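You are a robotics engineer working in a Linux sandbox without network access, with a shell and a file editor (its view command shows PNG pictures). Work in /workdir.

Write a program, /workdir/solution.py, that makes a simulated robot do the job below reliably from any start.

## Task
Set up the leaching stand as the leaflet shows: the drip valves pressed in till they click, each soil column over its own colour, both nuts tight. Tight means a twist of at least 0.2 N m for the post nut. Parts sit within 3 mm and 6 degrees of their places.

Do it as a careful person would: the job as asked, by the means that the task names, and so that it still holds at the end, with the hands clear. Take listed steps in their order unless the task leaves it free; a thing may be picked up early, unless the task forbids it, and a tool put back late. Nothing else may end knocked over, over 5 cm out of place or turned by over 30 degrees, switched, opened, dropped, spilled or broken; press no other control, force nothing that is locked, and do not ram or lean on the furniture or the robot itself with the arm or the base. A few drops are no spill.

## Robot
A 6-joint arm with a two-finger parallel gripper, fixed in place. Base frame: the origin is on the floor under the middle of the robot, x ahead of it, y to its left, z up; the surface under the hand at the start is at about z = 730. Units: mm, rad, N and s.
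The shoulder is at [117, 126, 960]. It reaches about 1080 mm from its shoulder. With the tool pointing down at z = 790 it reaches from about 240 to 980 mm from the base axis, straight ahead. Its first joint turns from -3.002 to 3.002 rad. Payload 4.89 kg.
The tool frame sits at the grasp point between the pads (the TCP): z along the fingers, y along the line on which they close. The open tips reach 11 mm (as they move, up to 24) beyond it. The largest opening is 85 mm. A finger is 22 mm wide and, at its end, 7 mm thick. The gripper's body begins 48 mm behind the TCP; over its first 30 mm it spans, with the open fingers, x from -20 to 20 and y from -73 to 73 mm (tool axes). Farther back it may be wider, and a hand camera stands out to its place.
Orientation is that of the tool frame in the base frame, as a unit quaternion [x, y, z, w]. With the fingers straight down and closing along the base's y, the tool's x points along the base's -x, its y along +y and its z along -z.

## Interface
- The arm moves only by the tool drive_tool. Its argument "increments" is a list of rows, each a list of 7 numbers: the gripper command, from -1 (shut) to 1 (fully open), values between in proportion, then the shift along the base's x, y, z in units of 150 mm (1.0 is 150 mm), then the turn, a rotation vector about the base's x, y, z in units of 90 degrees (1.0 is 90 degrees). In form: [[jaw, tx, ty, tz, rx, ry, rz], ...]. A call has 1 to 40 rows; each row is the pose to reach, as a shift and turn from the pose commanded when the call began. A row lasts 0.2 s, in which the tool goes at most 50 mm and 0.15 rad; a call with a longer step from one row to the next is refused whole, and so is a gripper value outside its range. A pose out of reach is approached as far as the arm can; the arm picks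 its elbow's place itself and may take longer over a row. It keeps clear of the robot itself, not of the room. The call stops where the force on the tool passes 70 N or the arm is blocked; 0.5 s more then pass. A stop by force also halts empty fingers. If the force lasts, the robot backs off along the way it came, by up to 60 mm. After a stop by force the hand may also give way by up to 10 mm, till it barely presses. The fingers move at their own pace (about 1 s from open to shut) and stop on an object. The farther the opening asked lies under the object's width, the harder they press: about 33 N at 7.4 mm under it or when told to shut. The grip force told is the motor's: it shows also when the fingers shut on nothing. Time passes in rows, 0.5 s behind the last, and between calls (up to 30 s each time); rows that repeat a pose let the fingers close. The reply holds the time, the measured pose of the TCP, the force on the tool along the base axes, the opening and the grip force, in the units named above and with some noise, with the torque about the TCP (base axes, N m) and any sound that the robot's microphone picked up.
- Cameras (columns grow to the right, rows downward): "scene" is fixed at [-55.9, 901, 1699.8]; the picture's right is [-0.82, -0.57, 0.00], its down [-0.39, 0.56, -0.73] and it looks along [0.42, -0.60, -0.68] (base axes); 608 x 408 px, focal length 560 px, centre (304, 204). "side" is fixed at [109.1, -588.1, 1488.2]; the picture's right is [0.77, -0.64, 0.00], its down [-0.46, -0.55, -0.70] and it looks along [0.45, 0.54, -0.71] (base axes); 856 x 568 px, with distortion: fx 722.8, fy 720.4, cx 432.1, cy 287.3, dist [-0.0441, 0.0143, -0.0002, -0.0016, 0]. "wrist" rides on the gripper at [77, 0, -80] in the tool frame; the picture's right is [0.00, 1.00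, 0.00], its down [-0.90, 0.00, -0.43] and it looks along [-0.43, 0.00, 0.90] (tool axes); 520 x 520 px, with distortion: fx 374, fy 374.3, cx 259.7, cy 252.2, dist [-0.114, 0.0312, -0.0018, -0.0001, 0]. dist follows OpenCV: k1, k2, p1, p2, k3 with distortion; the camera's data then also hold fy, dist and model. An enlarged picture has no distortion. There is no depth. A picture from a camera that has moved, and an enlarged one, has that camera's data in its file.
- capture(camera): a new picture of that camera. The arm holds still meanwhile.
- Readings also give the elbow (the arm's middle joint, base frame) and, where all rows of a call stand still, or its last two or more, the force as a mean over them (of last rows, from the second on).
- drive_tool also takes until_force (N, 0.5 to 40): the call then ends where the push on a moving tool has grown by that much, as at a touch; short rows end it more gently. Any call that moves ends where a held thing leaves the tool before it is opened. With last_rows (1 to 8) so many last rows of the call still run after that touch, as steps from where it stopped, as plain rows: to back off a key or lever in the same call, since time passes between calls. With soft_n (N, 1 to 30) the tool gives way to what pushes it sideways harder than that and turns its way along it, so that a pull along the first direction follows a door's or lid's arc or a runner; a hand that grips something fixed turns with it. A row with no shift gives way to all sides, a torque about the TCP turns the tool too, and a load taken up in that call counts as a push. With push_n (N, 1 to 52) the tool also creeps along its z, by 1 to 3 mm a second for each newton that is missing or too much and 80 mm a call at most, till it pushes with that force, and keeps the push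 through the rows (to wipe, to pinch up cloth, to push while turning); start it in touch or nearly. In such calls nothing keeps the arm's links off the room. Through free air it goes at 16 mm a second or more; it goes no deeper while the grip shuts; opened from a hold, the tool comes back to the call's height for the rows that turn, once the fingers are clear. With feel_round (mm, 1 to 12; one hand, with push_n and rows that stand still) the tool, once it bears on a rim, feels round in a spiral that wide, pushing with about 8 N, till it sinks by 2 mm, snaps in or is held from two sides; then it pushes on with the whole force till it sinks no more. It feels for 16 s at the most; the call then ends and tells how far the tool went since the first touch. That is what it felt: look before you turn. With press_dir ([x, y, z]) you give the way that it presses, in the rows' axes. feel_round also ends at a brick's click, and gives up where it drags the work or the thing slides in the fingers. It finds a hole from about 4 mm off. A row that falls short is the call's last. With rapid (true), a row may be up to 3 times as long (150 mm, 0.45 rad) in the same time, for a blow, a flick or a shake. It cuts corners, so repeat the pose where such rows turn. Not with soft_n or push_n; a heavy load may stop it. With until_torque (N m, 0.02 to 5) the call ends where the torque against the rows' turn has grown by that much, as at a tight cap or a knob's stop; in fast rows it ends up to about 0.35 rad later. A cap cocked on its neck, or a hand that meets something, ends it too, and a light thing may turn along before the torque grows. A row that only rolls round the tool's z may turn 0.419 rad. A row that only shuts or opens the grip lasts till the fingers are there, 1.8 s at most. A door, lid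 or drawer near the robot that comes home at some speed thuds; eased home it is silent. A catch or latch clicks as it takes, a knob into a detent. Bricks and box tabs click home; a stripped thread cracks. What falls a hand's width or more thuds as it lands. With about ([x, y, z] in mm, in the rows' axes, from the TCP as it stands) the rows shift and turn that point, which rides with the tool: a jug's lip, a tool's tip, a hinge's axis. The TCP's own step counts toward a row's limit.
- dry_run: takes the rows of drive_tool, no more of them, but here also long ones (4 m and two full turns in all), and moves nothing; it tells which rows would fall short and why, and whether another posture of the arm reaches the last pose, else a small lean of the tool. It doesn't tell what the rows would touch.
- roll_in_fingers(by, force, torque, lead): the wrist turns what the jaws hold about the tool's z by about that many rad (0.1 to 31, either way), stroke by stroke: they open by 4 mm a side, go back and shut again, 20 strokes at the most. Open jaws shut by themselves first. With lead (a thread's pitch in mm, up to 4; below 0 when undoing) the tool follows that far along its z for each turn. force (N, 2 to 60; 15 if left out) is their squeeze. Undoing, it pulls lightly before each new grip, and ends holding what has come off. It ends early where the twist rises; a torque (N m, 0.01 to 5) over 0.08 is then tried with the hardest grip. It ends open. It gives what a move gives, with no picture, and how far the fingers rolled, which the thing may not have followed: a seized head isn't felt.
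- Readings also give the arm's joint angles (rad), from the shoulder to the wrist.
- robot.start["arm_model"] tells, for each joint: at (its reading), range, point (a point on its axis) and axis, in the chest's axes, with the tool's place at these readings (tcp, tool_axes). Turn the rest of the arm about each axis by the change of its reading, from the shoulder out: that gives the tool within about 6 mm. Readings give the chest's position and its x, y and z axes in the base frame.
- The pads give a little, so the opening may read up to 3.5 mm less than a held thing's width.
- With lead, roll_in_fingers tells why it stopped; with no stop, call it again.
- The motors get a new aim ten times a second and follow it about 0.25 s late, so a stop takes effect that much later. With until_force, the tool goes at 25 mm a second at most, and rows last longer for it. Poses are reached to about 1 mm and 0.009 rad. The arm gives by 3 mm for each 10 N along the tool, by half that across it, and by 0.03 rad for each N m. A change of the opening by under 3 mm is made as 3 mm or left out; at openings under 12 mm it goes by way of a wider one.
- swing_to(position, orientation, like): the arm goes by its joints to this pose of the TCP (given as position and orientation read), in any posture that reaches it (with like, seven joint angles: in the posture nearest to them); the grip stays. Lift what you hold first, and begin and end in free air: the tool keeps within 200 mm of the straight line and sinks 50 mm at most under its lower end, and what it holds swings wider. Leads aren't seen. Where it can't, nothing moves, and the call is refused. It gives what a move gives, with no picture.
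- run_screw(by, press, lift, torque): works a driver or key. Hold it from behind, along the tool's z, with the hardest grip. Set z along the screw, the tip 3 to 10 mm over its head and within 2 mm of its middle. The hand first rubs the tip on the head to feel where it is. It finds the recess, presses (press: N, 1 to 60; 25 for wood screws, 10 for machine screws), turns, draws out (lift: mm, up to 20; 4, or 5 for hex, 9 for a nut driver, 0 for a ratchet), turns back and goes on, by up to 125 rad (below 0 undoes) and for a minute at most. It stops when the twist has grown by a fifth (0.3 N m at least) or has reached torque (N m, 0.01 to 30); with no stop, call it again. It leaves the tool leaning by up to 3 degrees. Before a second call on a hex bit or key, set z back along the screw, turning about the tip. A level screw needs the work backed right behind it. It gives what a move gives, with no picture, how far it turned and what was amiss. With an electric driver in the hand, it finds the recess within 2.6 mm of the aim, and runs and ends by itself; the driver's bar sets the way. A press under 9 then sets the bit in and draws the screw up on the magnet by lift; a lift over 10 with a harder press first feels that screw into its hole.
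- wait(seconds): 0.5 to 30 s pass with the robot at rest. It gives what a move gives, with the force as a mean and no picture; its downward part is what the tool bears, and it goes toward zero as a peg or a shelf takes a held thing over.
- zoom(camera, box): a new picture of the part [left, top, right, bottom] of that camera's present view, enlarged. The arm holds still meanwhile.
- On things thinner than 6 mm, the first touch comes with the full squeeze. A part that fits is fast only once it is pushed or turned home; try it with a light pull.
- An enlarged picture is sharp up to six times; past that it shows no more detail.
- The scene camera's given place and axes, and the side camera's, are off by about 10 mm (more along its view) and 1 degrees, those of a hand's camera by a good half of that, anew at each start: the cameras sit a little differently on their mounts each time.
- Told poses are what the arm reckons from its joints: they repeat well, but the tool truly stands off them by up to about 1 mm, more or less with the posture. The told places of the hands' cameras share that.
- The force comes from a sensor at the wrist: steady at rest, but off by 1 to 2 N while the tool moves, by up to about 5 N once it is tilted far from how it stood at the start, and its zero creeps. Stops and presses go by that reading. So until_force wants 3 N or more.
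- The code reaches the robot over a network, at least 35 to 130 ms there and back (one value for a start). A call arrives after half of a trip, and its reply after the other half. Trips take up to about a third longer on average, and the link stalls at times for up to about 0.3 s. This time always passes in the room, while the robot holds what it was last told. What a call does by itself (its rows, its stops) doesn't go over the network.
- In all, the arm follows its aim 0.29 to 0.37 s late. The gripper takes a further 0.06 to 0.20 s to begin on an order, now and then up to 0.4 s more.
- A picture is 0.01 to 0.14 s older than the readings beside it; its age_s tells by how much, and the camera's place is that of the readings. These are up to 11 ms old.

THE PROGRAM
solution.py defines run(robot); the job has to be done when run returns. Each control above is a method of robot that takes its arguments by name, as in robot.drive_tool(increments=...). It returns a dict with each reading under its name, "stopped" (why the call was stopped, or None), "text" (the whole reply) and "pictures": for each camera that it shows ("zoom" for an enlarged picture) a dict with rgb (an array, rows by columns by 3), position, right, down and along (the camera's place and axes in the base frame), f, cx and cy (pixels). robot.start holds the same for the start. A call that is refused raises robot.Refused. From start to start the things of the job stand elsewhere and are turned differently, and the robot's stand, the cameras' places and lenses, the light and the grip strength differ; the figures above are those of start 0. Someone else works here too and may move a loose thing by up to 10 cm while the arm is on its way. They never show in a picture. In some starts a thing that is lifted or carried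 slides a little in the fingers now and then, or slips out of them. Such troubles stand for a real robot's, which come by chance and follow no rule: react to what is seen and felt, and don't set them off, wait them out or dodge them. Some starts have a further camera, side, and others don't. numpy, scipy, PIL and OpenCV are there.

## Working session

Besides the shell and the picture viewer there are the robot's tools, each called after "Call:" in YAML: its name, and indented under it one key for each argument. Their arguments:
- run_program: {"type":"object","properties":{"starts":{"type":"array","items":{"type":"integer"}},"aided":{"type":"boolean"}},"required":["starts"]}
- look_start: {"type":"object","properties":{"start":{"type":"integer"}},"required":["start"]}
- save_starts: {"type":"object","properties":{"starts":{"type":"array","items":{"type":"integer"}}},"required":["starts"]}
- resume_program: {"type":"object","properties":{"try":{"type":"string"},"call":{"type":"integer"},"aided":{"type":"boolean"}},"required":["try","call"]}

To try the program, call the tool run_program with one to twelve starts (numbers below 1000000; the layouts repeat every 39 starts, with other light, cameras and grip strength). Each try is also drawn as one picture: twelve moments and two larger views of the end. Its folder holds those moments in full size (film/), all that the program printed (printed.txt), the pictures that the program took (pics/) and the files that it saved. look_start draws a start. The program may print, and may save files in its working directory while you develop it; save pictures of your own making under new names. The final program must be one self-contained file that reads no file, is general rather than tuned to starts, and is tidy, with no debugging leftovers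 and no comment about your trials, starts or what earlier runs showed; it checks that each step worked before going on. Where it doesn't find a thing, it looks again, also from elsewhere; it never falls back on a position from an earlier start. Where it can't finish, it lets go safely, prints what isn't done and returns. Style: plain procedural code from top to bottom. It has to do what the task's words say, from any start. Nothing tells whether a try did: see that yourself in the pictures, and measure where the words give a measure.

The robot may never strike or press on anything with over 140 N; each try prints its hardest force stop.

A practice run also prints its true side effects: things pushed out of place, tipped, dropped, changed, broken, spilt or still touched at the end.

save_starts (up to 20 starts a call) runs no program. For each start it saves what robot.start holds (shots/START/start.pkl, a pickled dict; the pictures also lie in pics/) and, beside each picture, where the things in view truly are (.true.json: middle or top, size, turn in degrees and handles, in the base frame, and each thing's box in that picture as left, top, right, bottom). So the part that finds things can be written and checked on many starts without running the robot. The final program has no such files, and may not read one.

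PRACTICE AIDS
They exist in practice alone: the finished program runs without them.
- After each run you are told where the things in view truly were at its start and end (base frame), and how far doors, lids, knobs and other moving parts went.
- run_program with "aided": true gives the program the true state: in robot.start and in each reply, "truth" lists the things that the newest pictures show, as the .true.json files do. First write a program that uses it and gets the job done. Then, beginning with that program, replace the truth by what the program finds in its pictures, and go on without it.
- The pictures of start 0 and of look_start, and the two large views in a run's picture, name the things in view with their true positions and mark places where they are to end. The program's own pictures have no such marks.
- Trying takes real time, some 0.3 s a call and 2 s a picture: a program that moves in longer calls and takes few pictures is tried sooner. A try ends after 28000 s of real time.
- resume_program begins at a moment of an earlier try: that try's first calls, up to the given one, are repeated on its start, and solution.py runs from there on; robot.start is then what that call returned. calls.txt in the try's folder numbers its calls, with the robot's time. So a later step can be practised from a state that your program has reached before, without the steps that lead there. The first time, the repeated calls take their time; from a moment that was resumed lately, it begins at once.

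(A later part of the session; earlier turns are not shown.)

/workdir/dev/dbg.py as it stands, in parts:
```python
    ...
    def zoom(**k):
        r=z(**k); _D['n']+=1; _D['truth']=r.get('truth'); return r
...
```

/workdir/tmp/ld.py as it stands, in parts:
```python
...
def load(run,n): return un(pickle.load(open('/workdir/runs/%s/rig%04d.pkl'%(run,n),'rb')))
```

View /workdir/pics/end_a.png

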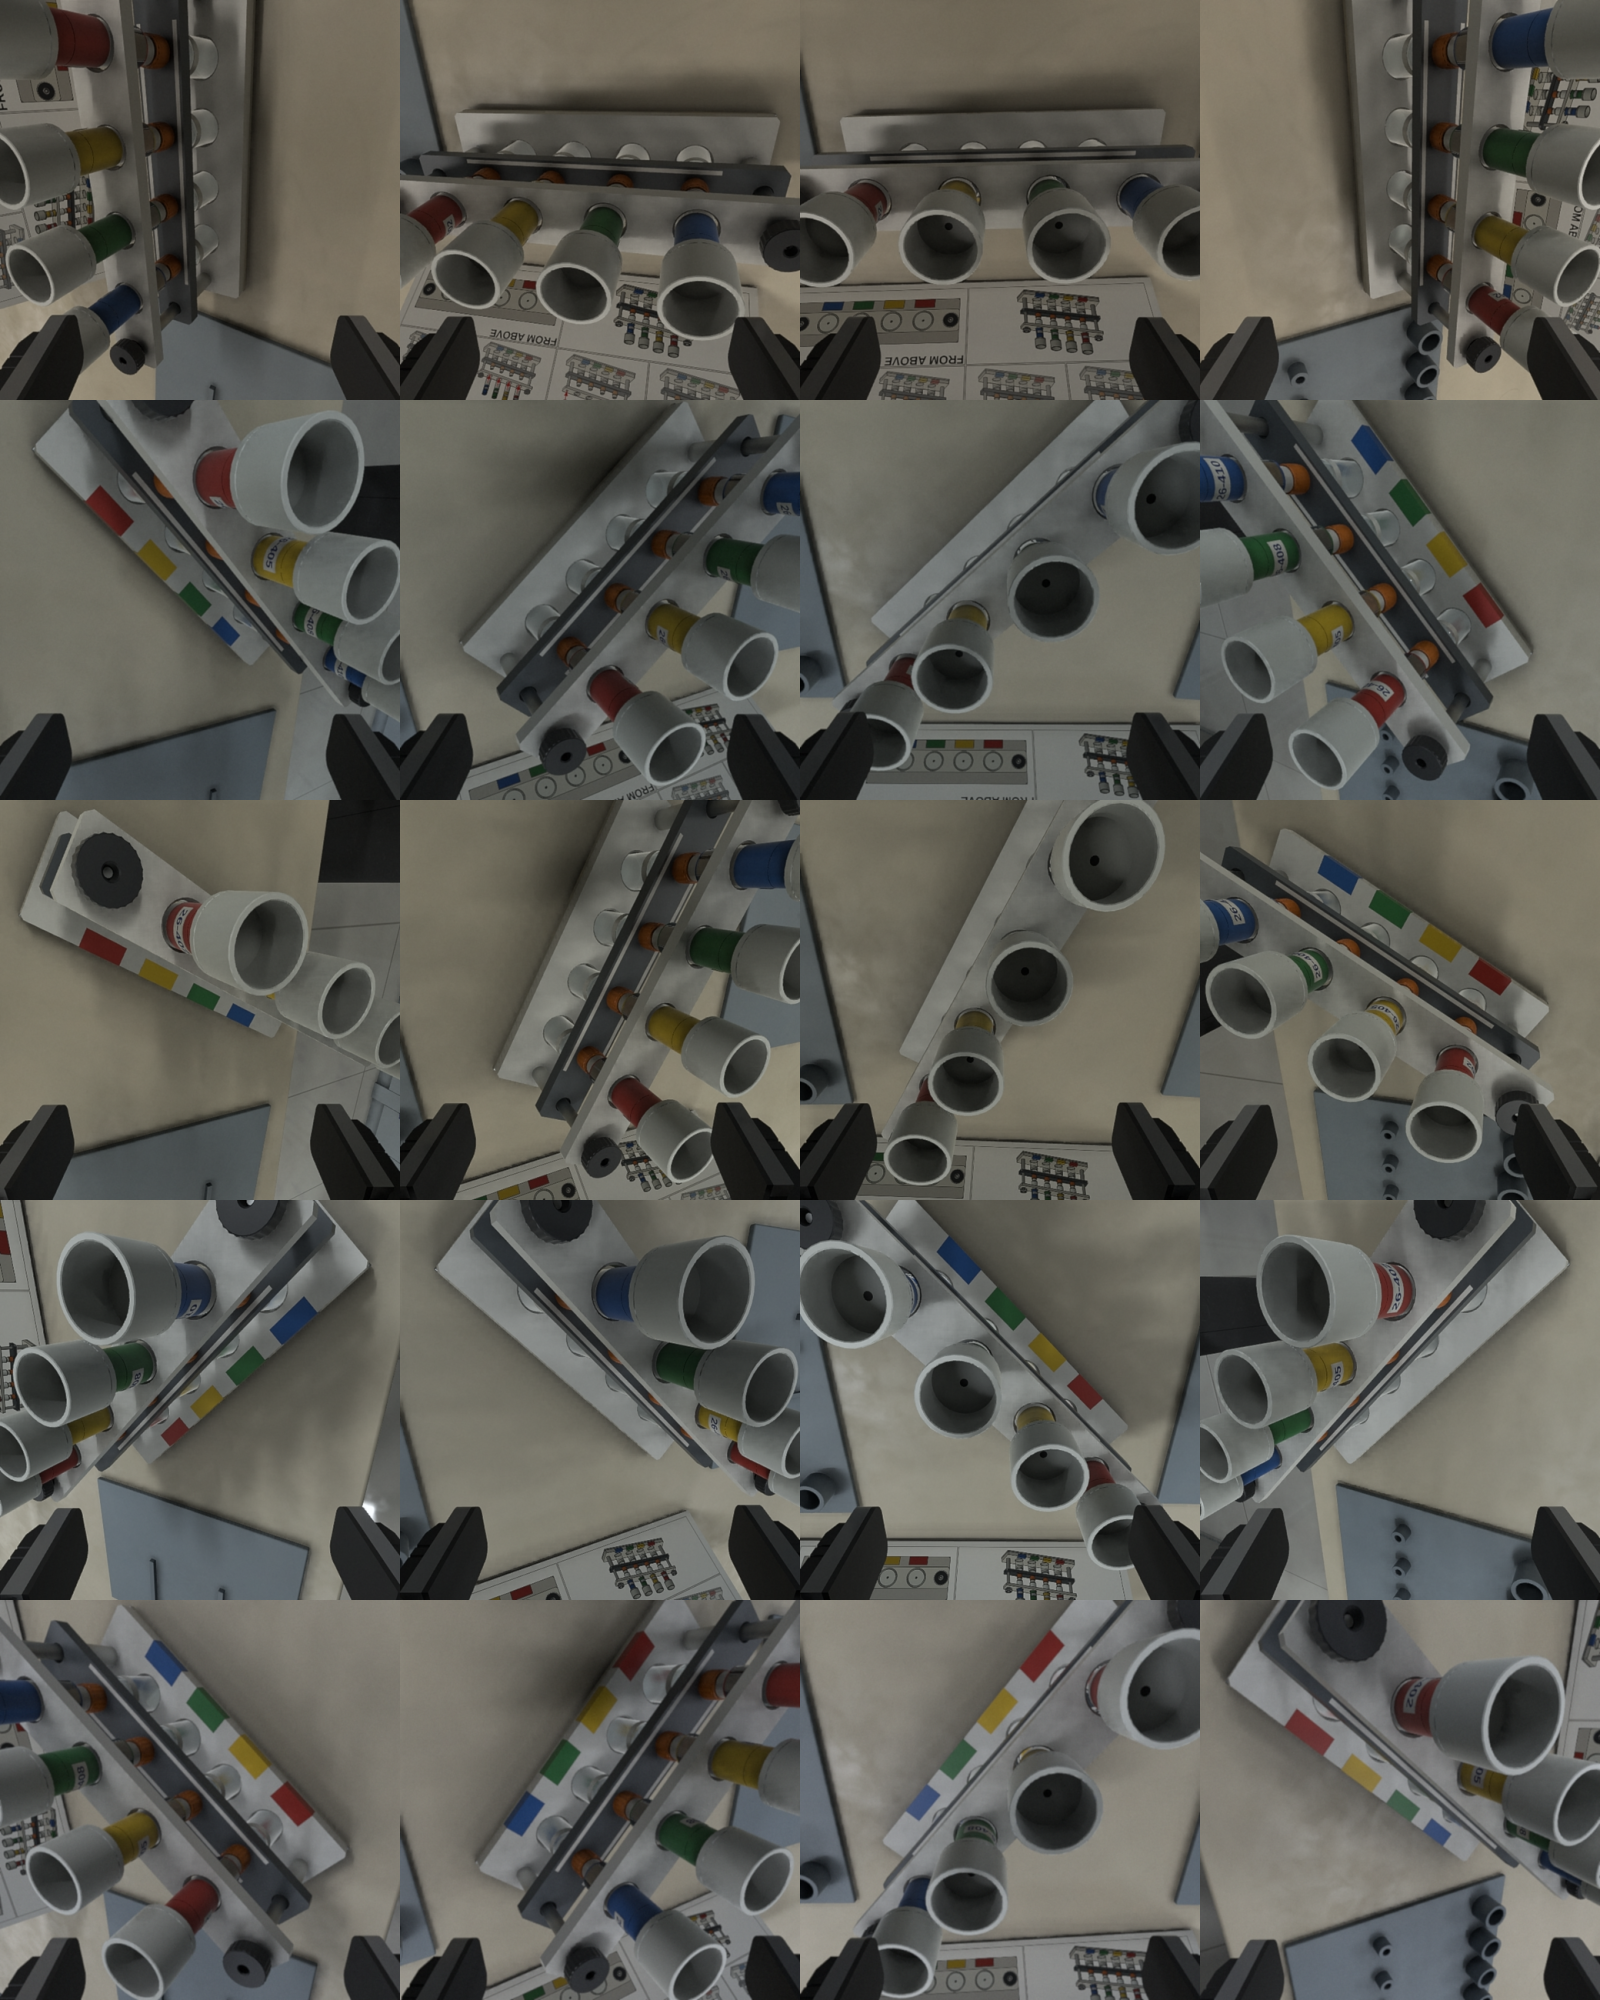

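View /workdir/pics/end_b.png

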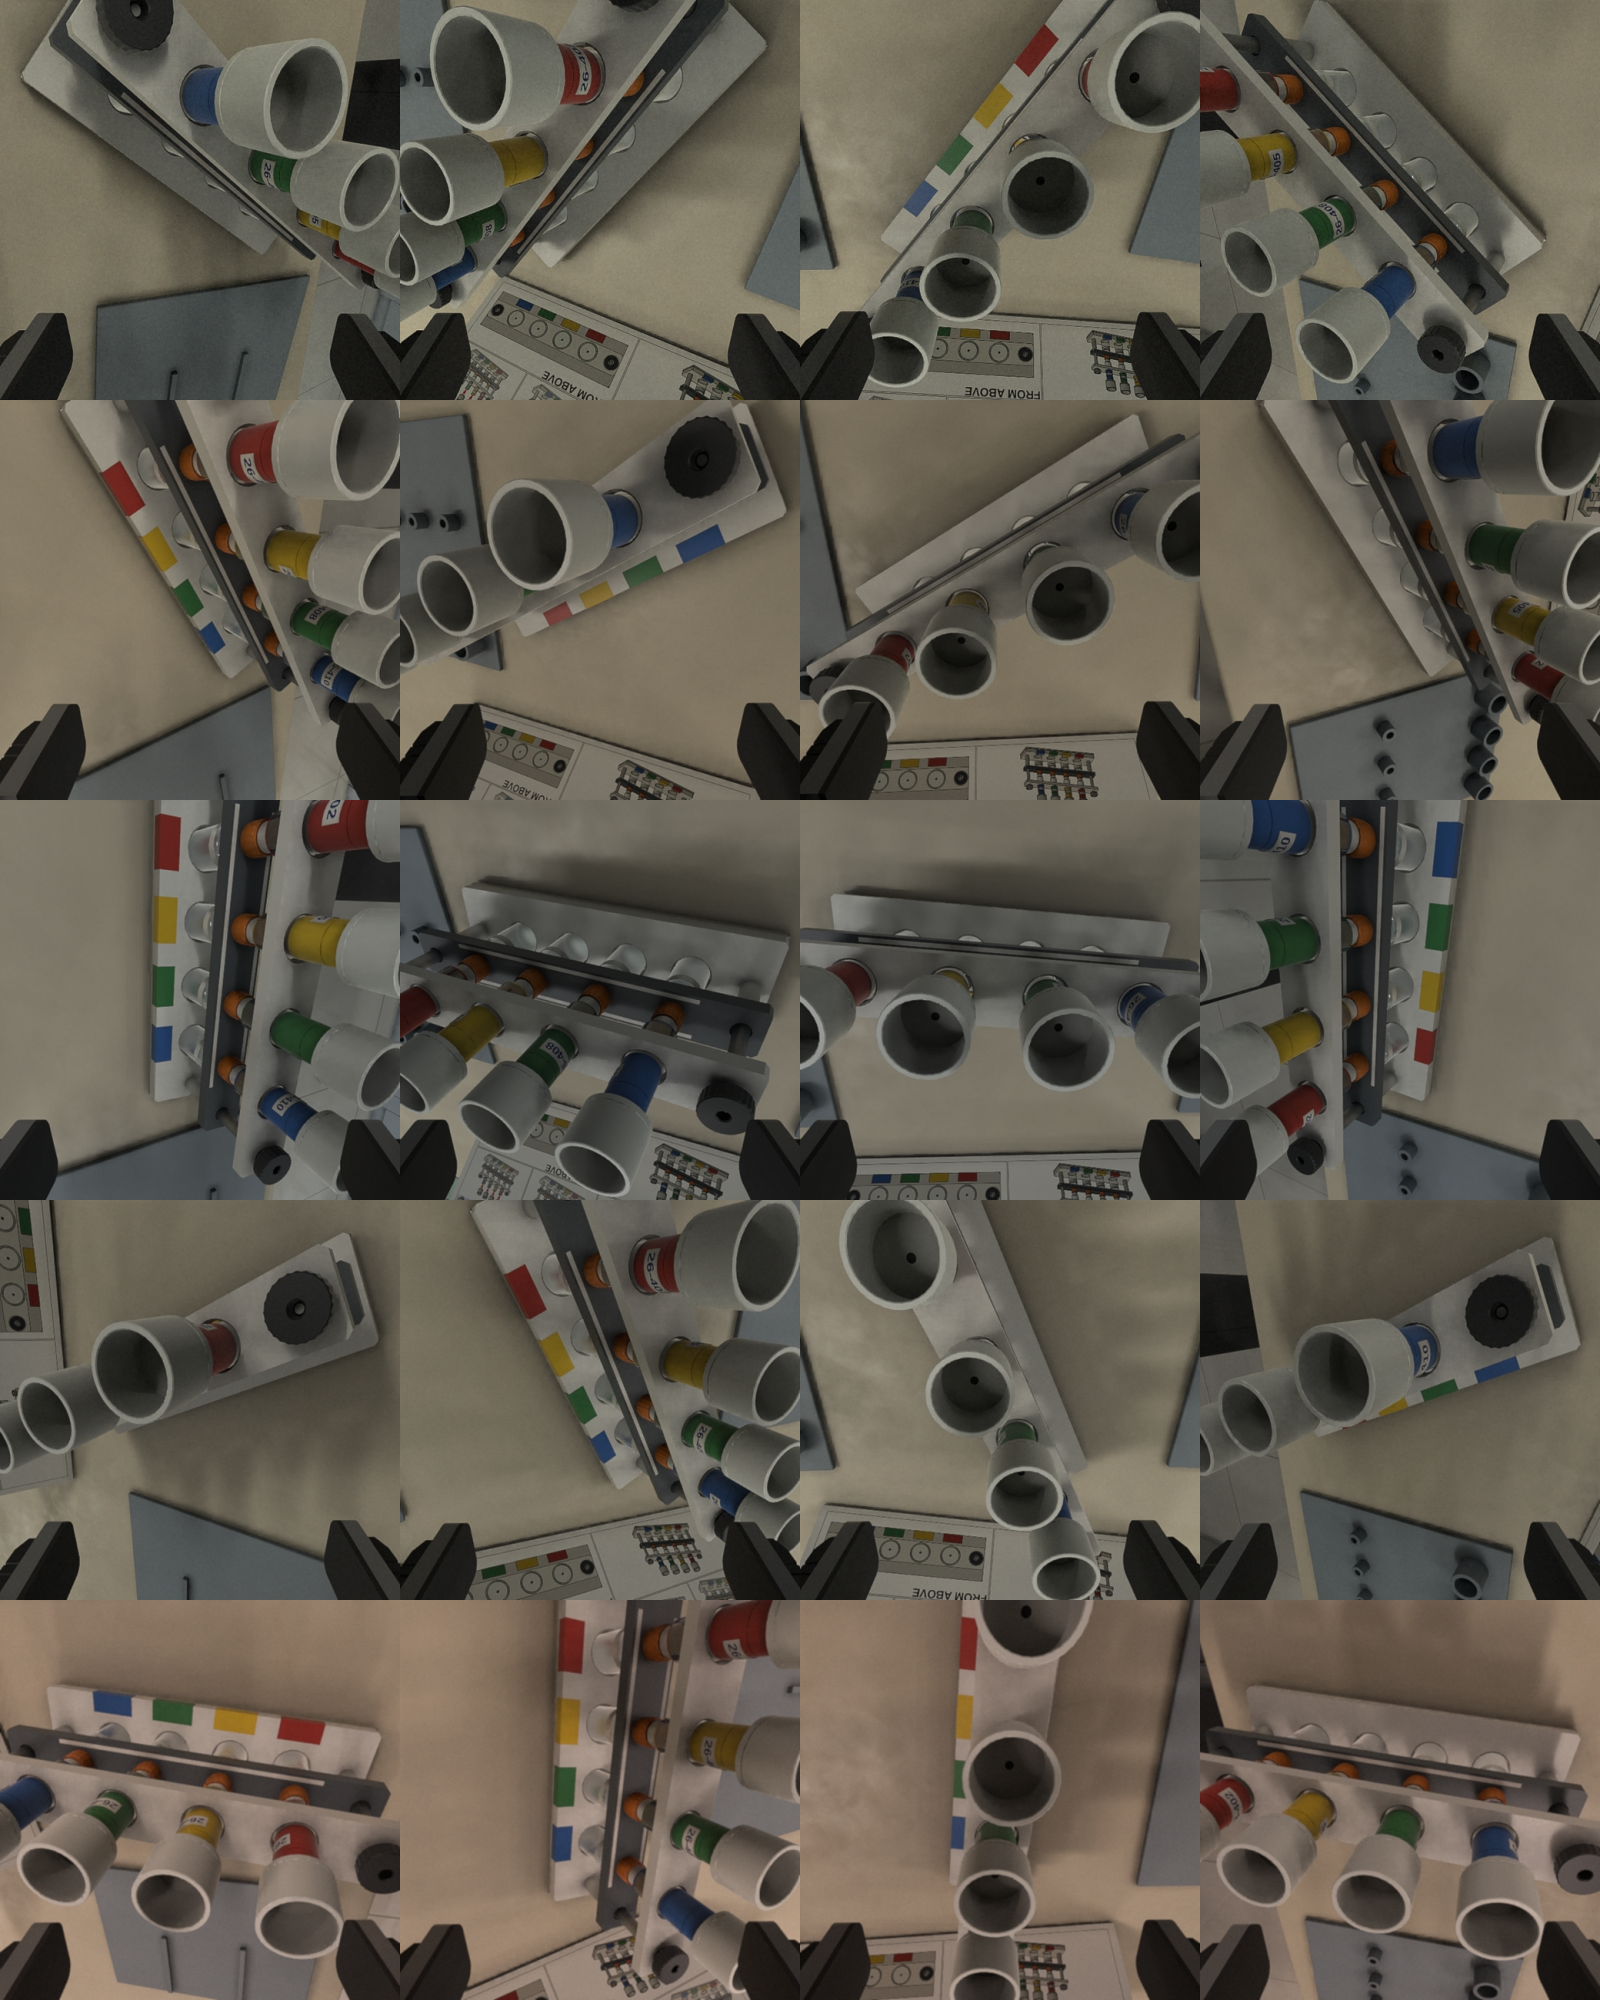

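```bash
cd /workdir; cat dev/aims.py; cat runs/043_start200/pics/1456_zoom.json | head -c 700; echo; cat > tmp/near.py <<'E'
import numpy as np,glob,json,os
np.set_printoptions(precision=0,suppress=True)
for s in range(200,210):
    P=sorted(glob.glob(f'runs/043_start{s}/pics/*zoom.json'),key=lambda p:int(os.path.basename(p).split('_')[0]))
    calls=[l.split() for l in open(f'runs/043_start{s}/calls.txt')]
    zc=[c for c in calls if c[3]=='zoom']
    L=[]
    for p,c in zip(P,zc):
        j=json.load(open(p)); pos=np.array(j['position']); al=np.array(j['along']); rt=np.array(j['right'])
        L.append((int(os.path.basename(p).split('_')[0]),int(c[0]),float(c[1]),pos,al,rt,j['f']))
    wide=[abs(l[3][2]-1133)<14 and l[5][1]>.9 for l in L]
    k=0
    while k<len(L):
        n=0
        while k+n<len(L) and wide[k+n]: n+=1
        if n>=3 and L[k][1]>130: print(s,'pic',L[k][0],'call',L[k][1],'t',L[k][2],'n',n,'| before:',[(l[0],l[1],int(l[3][2])) for l in L[k-3:k]])
        k+=max(n,1)
E
python tmp/near.py
```

```text
import sys,glob,json,os,numpy as np
run,a,b=sys.argv[1],int(sys.argv[2]),int(sys.argv[3])
T={int(l.split()[0]):float(l.split()[1]) for l in open(f'/workdir/runs/{run}/calls.txt')}
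out=[]
for f in sorted(glob.glob(f'/workdir/runs/{run}/pics/*_zoom.json'),key=lambda f:int(os.path.basename(f).split('_')[0])):
    n=int(os.path.basename(f).split('_')[0])
    if a<=n<=b:
        d=json.load(open(f)); out.append('%d t%d e%s f%d'%(n,T[n],','.join('%d'%x for x in d['position']),d['f']))
print(' | '.join(out))
{"position": [555.0, 168.1, 1037.8], "right": [0.885, 0.0029, 0.4656], "down": [-0.1988, -0.9019, 0.3834], "along": [0.421, -0.4319, -0.7977], "f": 441.8, "cx": 258.1, "cy": 322.8, "age_s": 0.093}
200 pic 668 call 608 t 1357.4 n 4 | before: [(651, 591, 947), (654, 594, 921), (658, 598, 789)]
200 pic 795 call 731 t 1629.2 n 4 | before: [(774, 711, 947), (777, 714, 919), (784, 721, 788)]
200 pic 1280 call 1206 t 2842.1 n 4 | before: [(1271, 1197, 1037), (1274, 1200, 936), (1277, 1203, 951)]
201 pic 444 call 397 t 784.5 n 4 | before: [(422, 376, 940), (427, 380, 941), (434, 387, 825)]
201 pic 538 call 486 t 985.1 n 4 | before: [(518, 468, 1029), (521, 471, 955), (525, 474, 941)]
201 pic 790 call 729 t 1705.0 n 4 | before: [(777, 716, 926), (780, 719, 926), (783, 722, 875)]
201 pic 931 call 866 t 2010.3 n 4 | before: [(912, 848, 1070), (915, 851, 1087), (921, 857, 873)]
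201 pic 1446 call 1372 t 3318.4 n 4 | before: [(1425, 1352, 1130), (1428, 1355, 930), (1431, 1358, 927)]
202 pic 755 call 696 t 1507.0 n 4 | before: [(737, 678, 924), (741, 682, 922), (747, 688, 817)]
202 pic 1291 call 1221 t 2873.6 n 4 | before: [(1273, 1203, 941), (1276, 1206, 942), (1281, 1211, 895)]
202 pic 1402 call 1330 t 3072.6 n 4 | before: [(1383, 1312, 941), (1386, 1315, 942), (1391, 1319, 895)]
204 pic 737 call 680 t 1354.4 n 4 | before: [(720, 663, 928), (723, 666, 936), (730, 673, 827)]
206 pic 654 call 600 t 1289.6 n 4 | before: [(636, 582, 941), (640, 586, 940), (644, 590, 825)]
208 pic 548 call 496 t 927.0 n 4 | before: [(530, 479, 921), (533, 482, 920), (539, 488, 817)]
```

```bash
cd /workdir; cat > tmp/near2.py <<'E'
import cv2,numpy as np,glob
E=[(200,658,598,608),(200,784,721,731),(200,1277,1203,1206),(201,434,387,397),(201,525,474,486),(201,783,722,729),(201,921,857,866),(201,1431,1358,1372),(202,747,688,696),(202,1281,1211,1221),(202,1391,1319,1330),(204,730,673,680),(206,644,590,600),(208,539,488,496)]
T=[]
for s,n,a,b in E:
    t={int(l.split()[0]):float(l.split()[1]) for l in open(f'runs/043_start{s}/calls.txt')}
    print(s,n,[round(t[k]-t[k-1],1) for k in range(a+1,b+1)])
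    im=cv2.resize(cv2.imread(glob.glob(f'runs/043_start{s}/pics/{n:03d}_zoom.png')[0]),(280,280),interpolation=cv2.INTER_AREA)
    cv2.putText(im,f'{s} {n}',(5,20),0,.6,(0,255,255),2); T.append(im)
T.append(0*im)
cv2.imwrite('pics/m.png',np.vstack([np.hstack(T[k:k+5]) for k in (0,5,10)]))
E
python tmp/near2.py
```

```text
200 658 [5.2, 2.1, 1.9, 1.6, 3.1, 1.0, 1.9, 2.4, 1.1, 0.1]
200 784 [5.1, 2.2, 1.9, 1.5, 2.0, 1.1, 1.8, 3.0, 1.1, 0.1]
200 1277 [5.9, 1.1, 0.1]
201 434 [4.8, 2.2, 2.0, 1.7, 1.7, 1.1, 1.9, 3.7, 1.1, 0.2]
201 525 [31.7, 1.8, 4.3, 5.2, 2.0, 4.6, 1.0, 2.3, 1.9, 2.8, 1.2, 0.1]
201 783 [1.8, 1.6, 1.9, 2.0, 2.0, 1.2, 0.1]
201 921 [4.8, 2.2, 2.0, 1.6, 1.9, 1.1, 2.2, 1.2, 0.2]
201 1431 [30.7, 3.8, 1.2, 1.1, 1.2, 5.2, 2.0, 4.7, 1.0, 2.3, 1.9, 4.6, 1.2, 0.1]
202 747 [5.0, 2.1, 2.0, 1.5, 1.0, 4.7, 1.1, 0.1]
202 1281 [5.2, 2.4, 2.0, 2.0, 1.6, 0.8, 1.0, 2.2, 1.2, 0.1]
202 1391 [5.2, 2.6, 2.1, 2.0, 1.8, 0.9, 1.0, 5.5, 1.9, 1.2, 0.1]
204 730 [1.5, 1.5, 1.8, 1.6, 4.5, 1.1, 0.0]
206 644 [4.8, 2.2, 1.9, 1.6, 1.7, 1.1, 1.8, 3.3, 1.2, 0.1]
208 539 [1.7, 1.6, 1.9, 2.0, 5.2, 2.4, 1.2, 0.1]
```

View /workdir/pics/m.png

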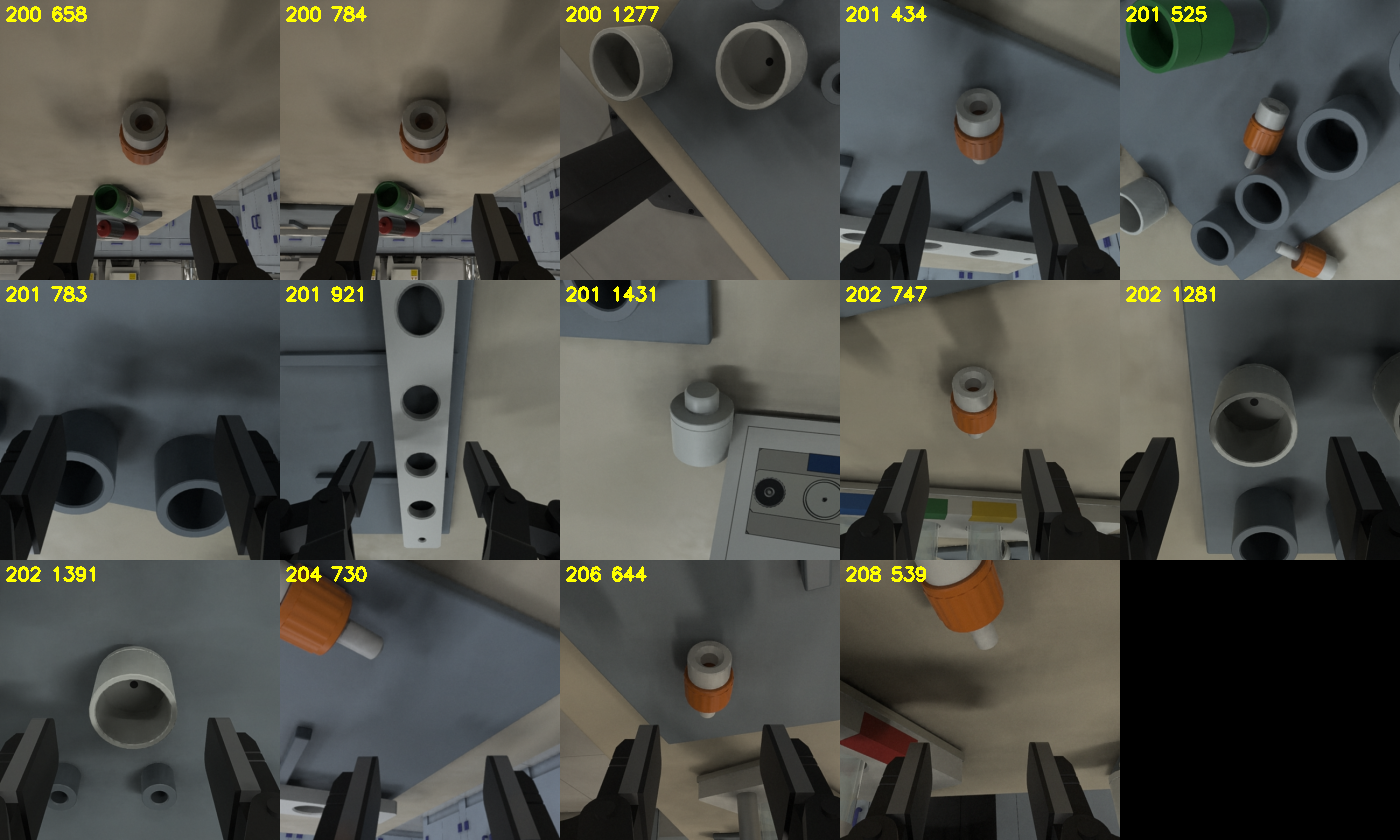

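```bash
cd /workdir; cat > tmp/slips.py <<'E'
import glob,re,collections
C=collections.defaultdict(lambda:[0,0]); per=collections.Counter(); runs=0
for f in sorted(glob.glob('runs/03[5-9]_*/trace.txt')+glob.glob('runs/04*_*/trace.txt')):
    cur=None; runs+=1
    for l in open(f):
        m=re.search(r'pick  <([a-z ]+) \[.*?ax\[ *(-?\d+) +(-?\d+) +(-?\d+)\].*tilt(\d+) o(\d+)',l)
        if m:
            cur=(m[1],'lying' if abs(int(m[4]))<60 else 'up','steep' if int(m[5])>35 else 'down'); C[cur][0]+=1; line=l
        elif cur and 'left the tool' in l:
            C[cur][1]+=1; per[f]+=1
            if cur[0]=='valve': print(f[5:18],line.strip()[:150],'||',l.strip()[:70])
            cur=None
for k in sorted(C): print(k,C[k])
print(runs,len(per),sorted(per.values()))
E
python tmp/slips.py
```

```text
036_start60/t 651  1139        pick  <valve [ 886.7 -139.4  747.6] ax[-88 -47   2] m0.69 s0.69 T-> {c1.6 p[ 908.9 -127.5  764.2] tilt0 o26} || 659  1193             . [ 909.  -127.6  956. ] F [-0.9  0.  -0.6] w 0.
036_start74/t 539  1012        pick  <valve [ 725.6 -415.6  748. ] ax[-84  55  -1] m0.64 s0.64 T-> {c1.6 p[ 746.3 -429.2  765.3] tilt0 o26} || 554  1086             . [639.3 251.3 806.7] F [-1.  -0.1  0.9] w 0.0 s
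036_start99/t 530   956    pick  <valve [654.6 336.7 748.3] ax[33 94 -1] m0.81 s0.81 T-> {c1.7 p[659.1 349.7 767.6] tilt30 o38} || 541   982       . [771.9 180.  877.9] F [ 2.  -1.9  0.3] w 0.0 heard: 
036_start99/t 680  1261    pick  <valve [653.8 336.7 747.6] ax[31 95  0] m0.80 s0.80 T-> {c1.7 p[658.  349.8 767. ] tilt30 o38} || 690  1287       . [679.7 172.5 880.7] F [ 2.  -2.1 -0.3] w 0.0 heard: 
039_start84/t 345   578        pick  <valve [ 496.6 -302.1  747.6] ax[ -1 100   0] m0.74 s0.74 T-> {c2.3 p[ 499.7 -302.   765.3] tilt10 o60} || 356   667             . [593.5 280.8 867.4] F [ 0.5 -0.7  0.8] w 19.1 
039_start93/t 530  1041    pick  <valve [622.2 217.3 739.6] ax[-33  95   0] m0.61 s0.61 T-> {c1.7 p[617.7 230.3 759. ] tilt29 o38} || 540  1064       . [617.7 230.5 883.3] F [ 2.5  0.2 -0.6] w 0.0 stopped
('column', 'lying', 'down') [37, 0]
('column', 'lying', 'steep') [2, 0]
('column', 'up', 'down') [122, 1]
('column', 'up', 'steep') [1, 0]
('cup', 'lying', 'down') [18, 0]
('cup', 'lying', 'steep') [20, 0]
('cup', 'up', 'down') [118, 1]
('guide bar', 'up', 'down') [41, 3]
('nut', 'lying', 'down') [5, 0]
('nut', 'lying', 'steep') [6, 1]
('nut', 'up', 'down') [77, 2]
('nut', 'up', 'steep') [3, 0]
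('valve', 'lying', 'down') [236, 6]
('valve', 'lying', 'steep') [13, 0]
('valve bar', 'up', 'down') [40, 2]
('vial', 'lying', 'down') [31, 0]
('vial', 'lying', 'steep') [17, 1]
('vial', 'up', 'down') [152, 3]
43 14 [1, 1, 1, 1, 1, 1, 1, 1, 1, 1, 2, 2, 3, 3]
```

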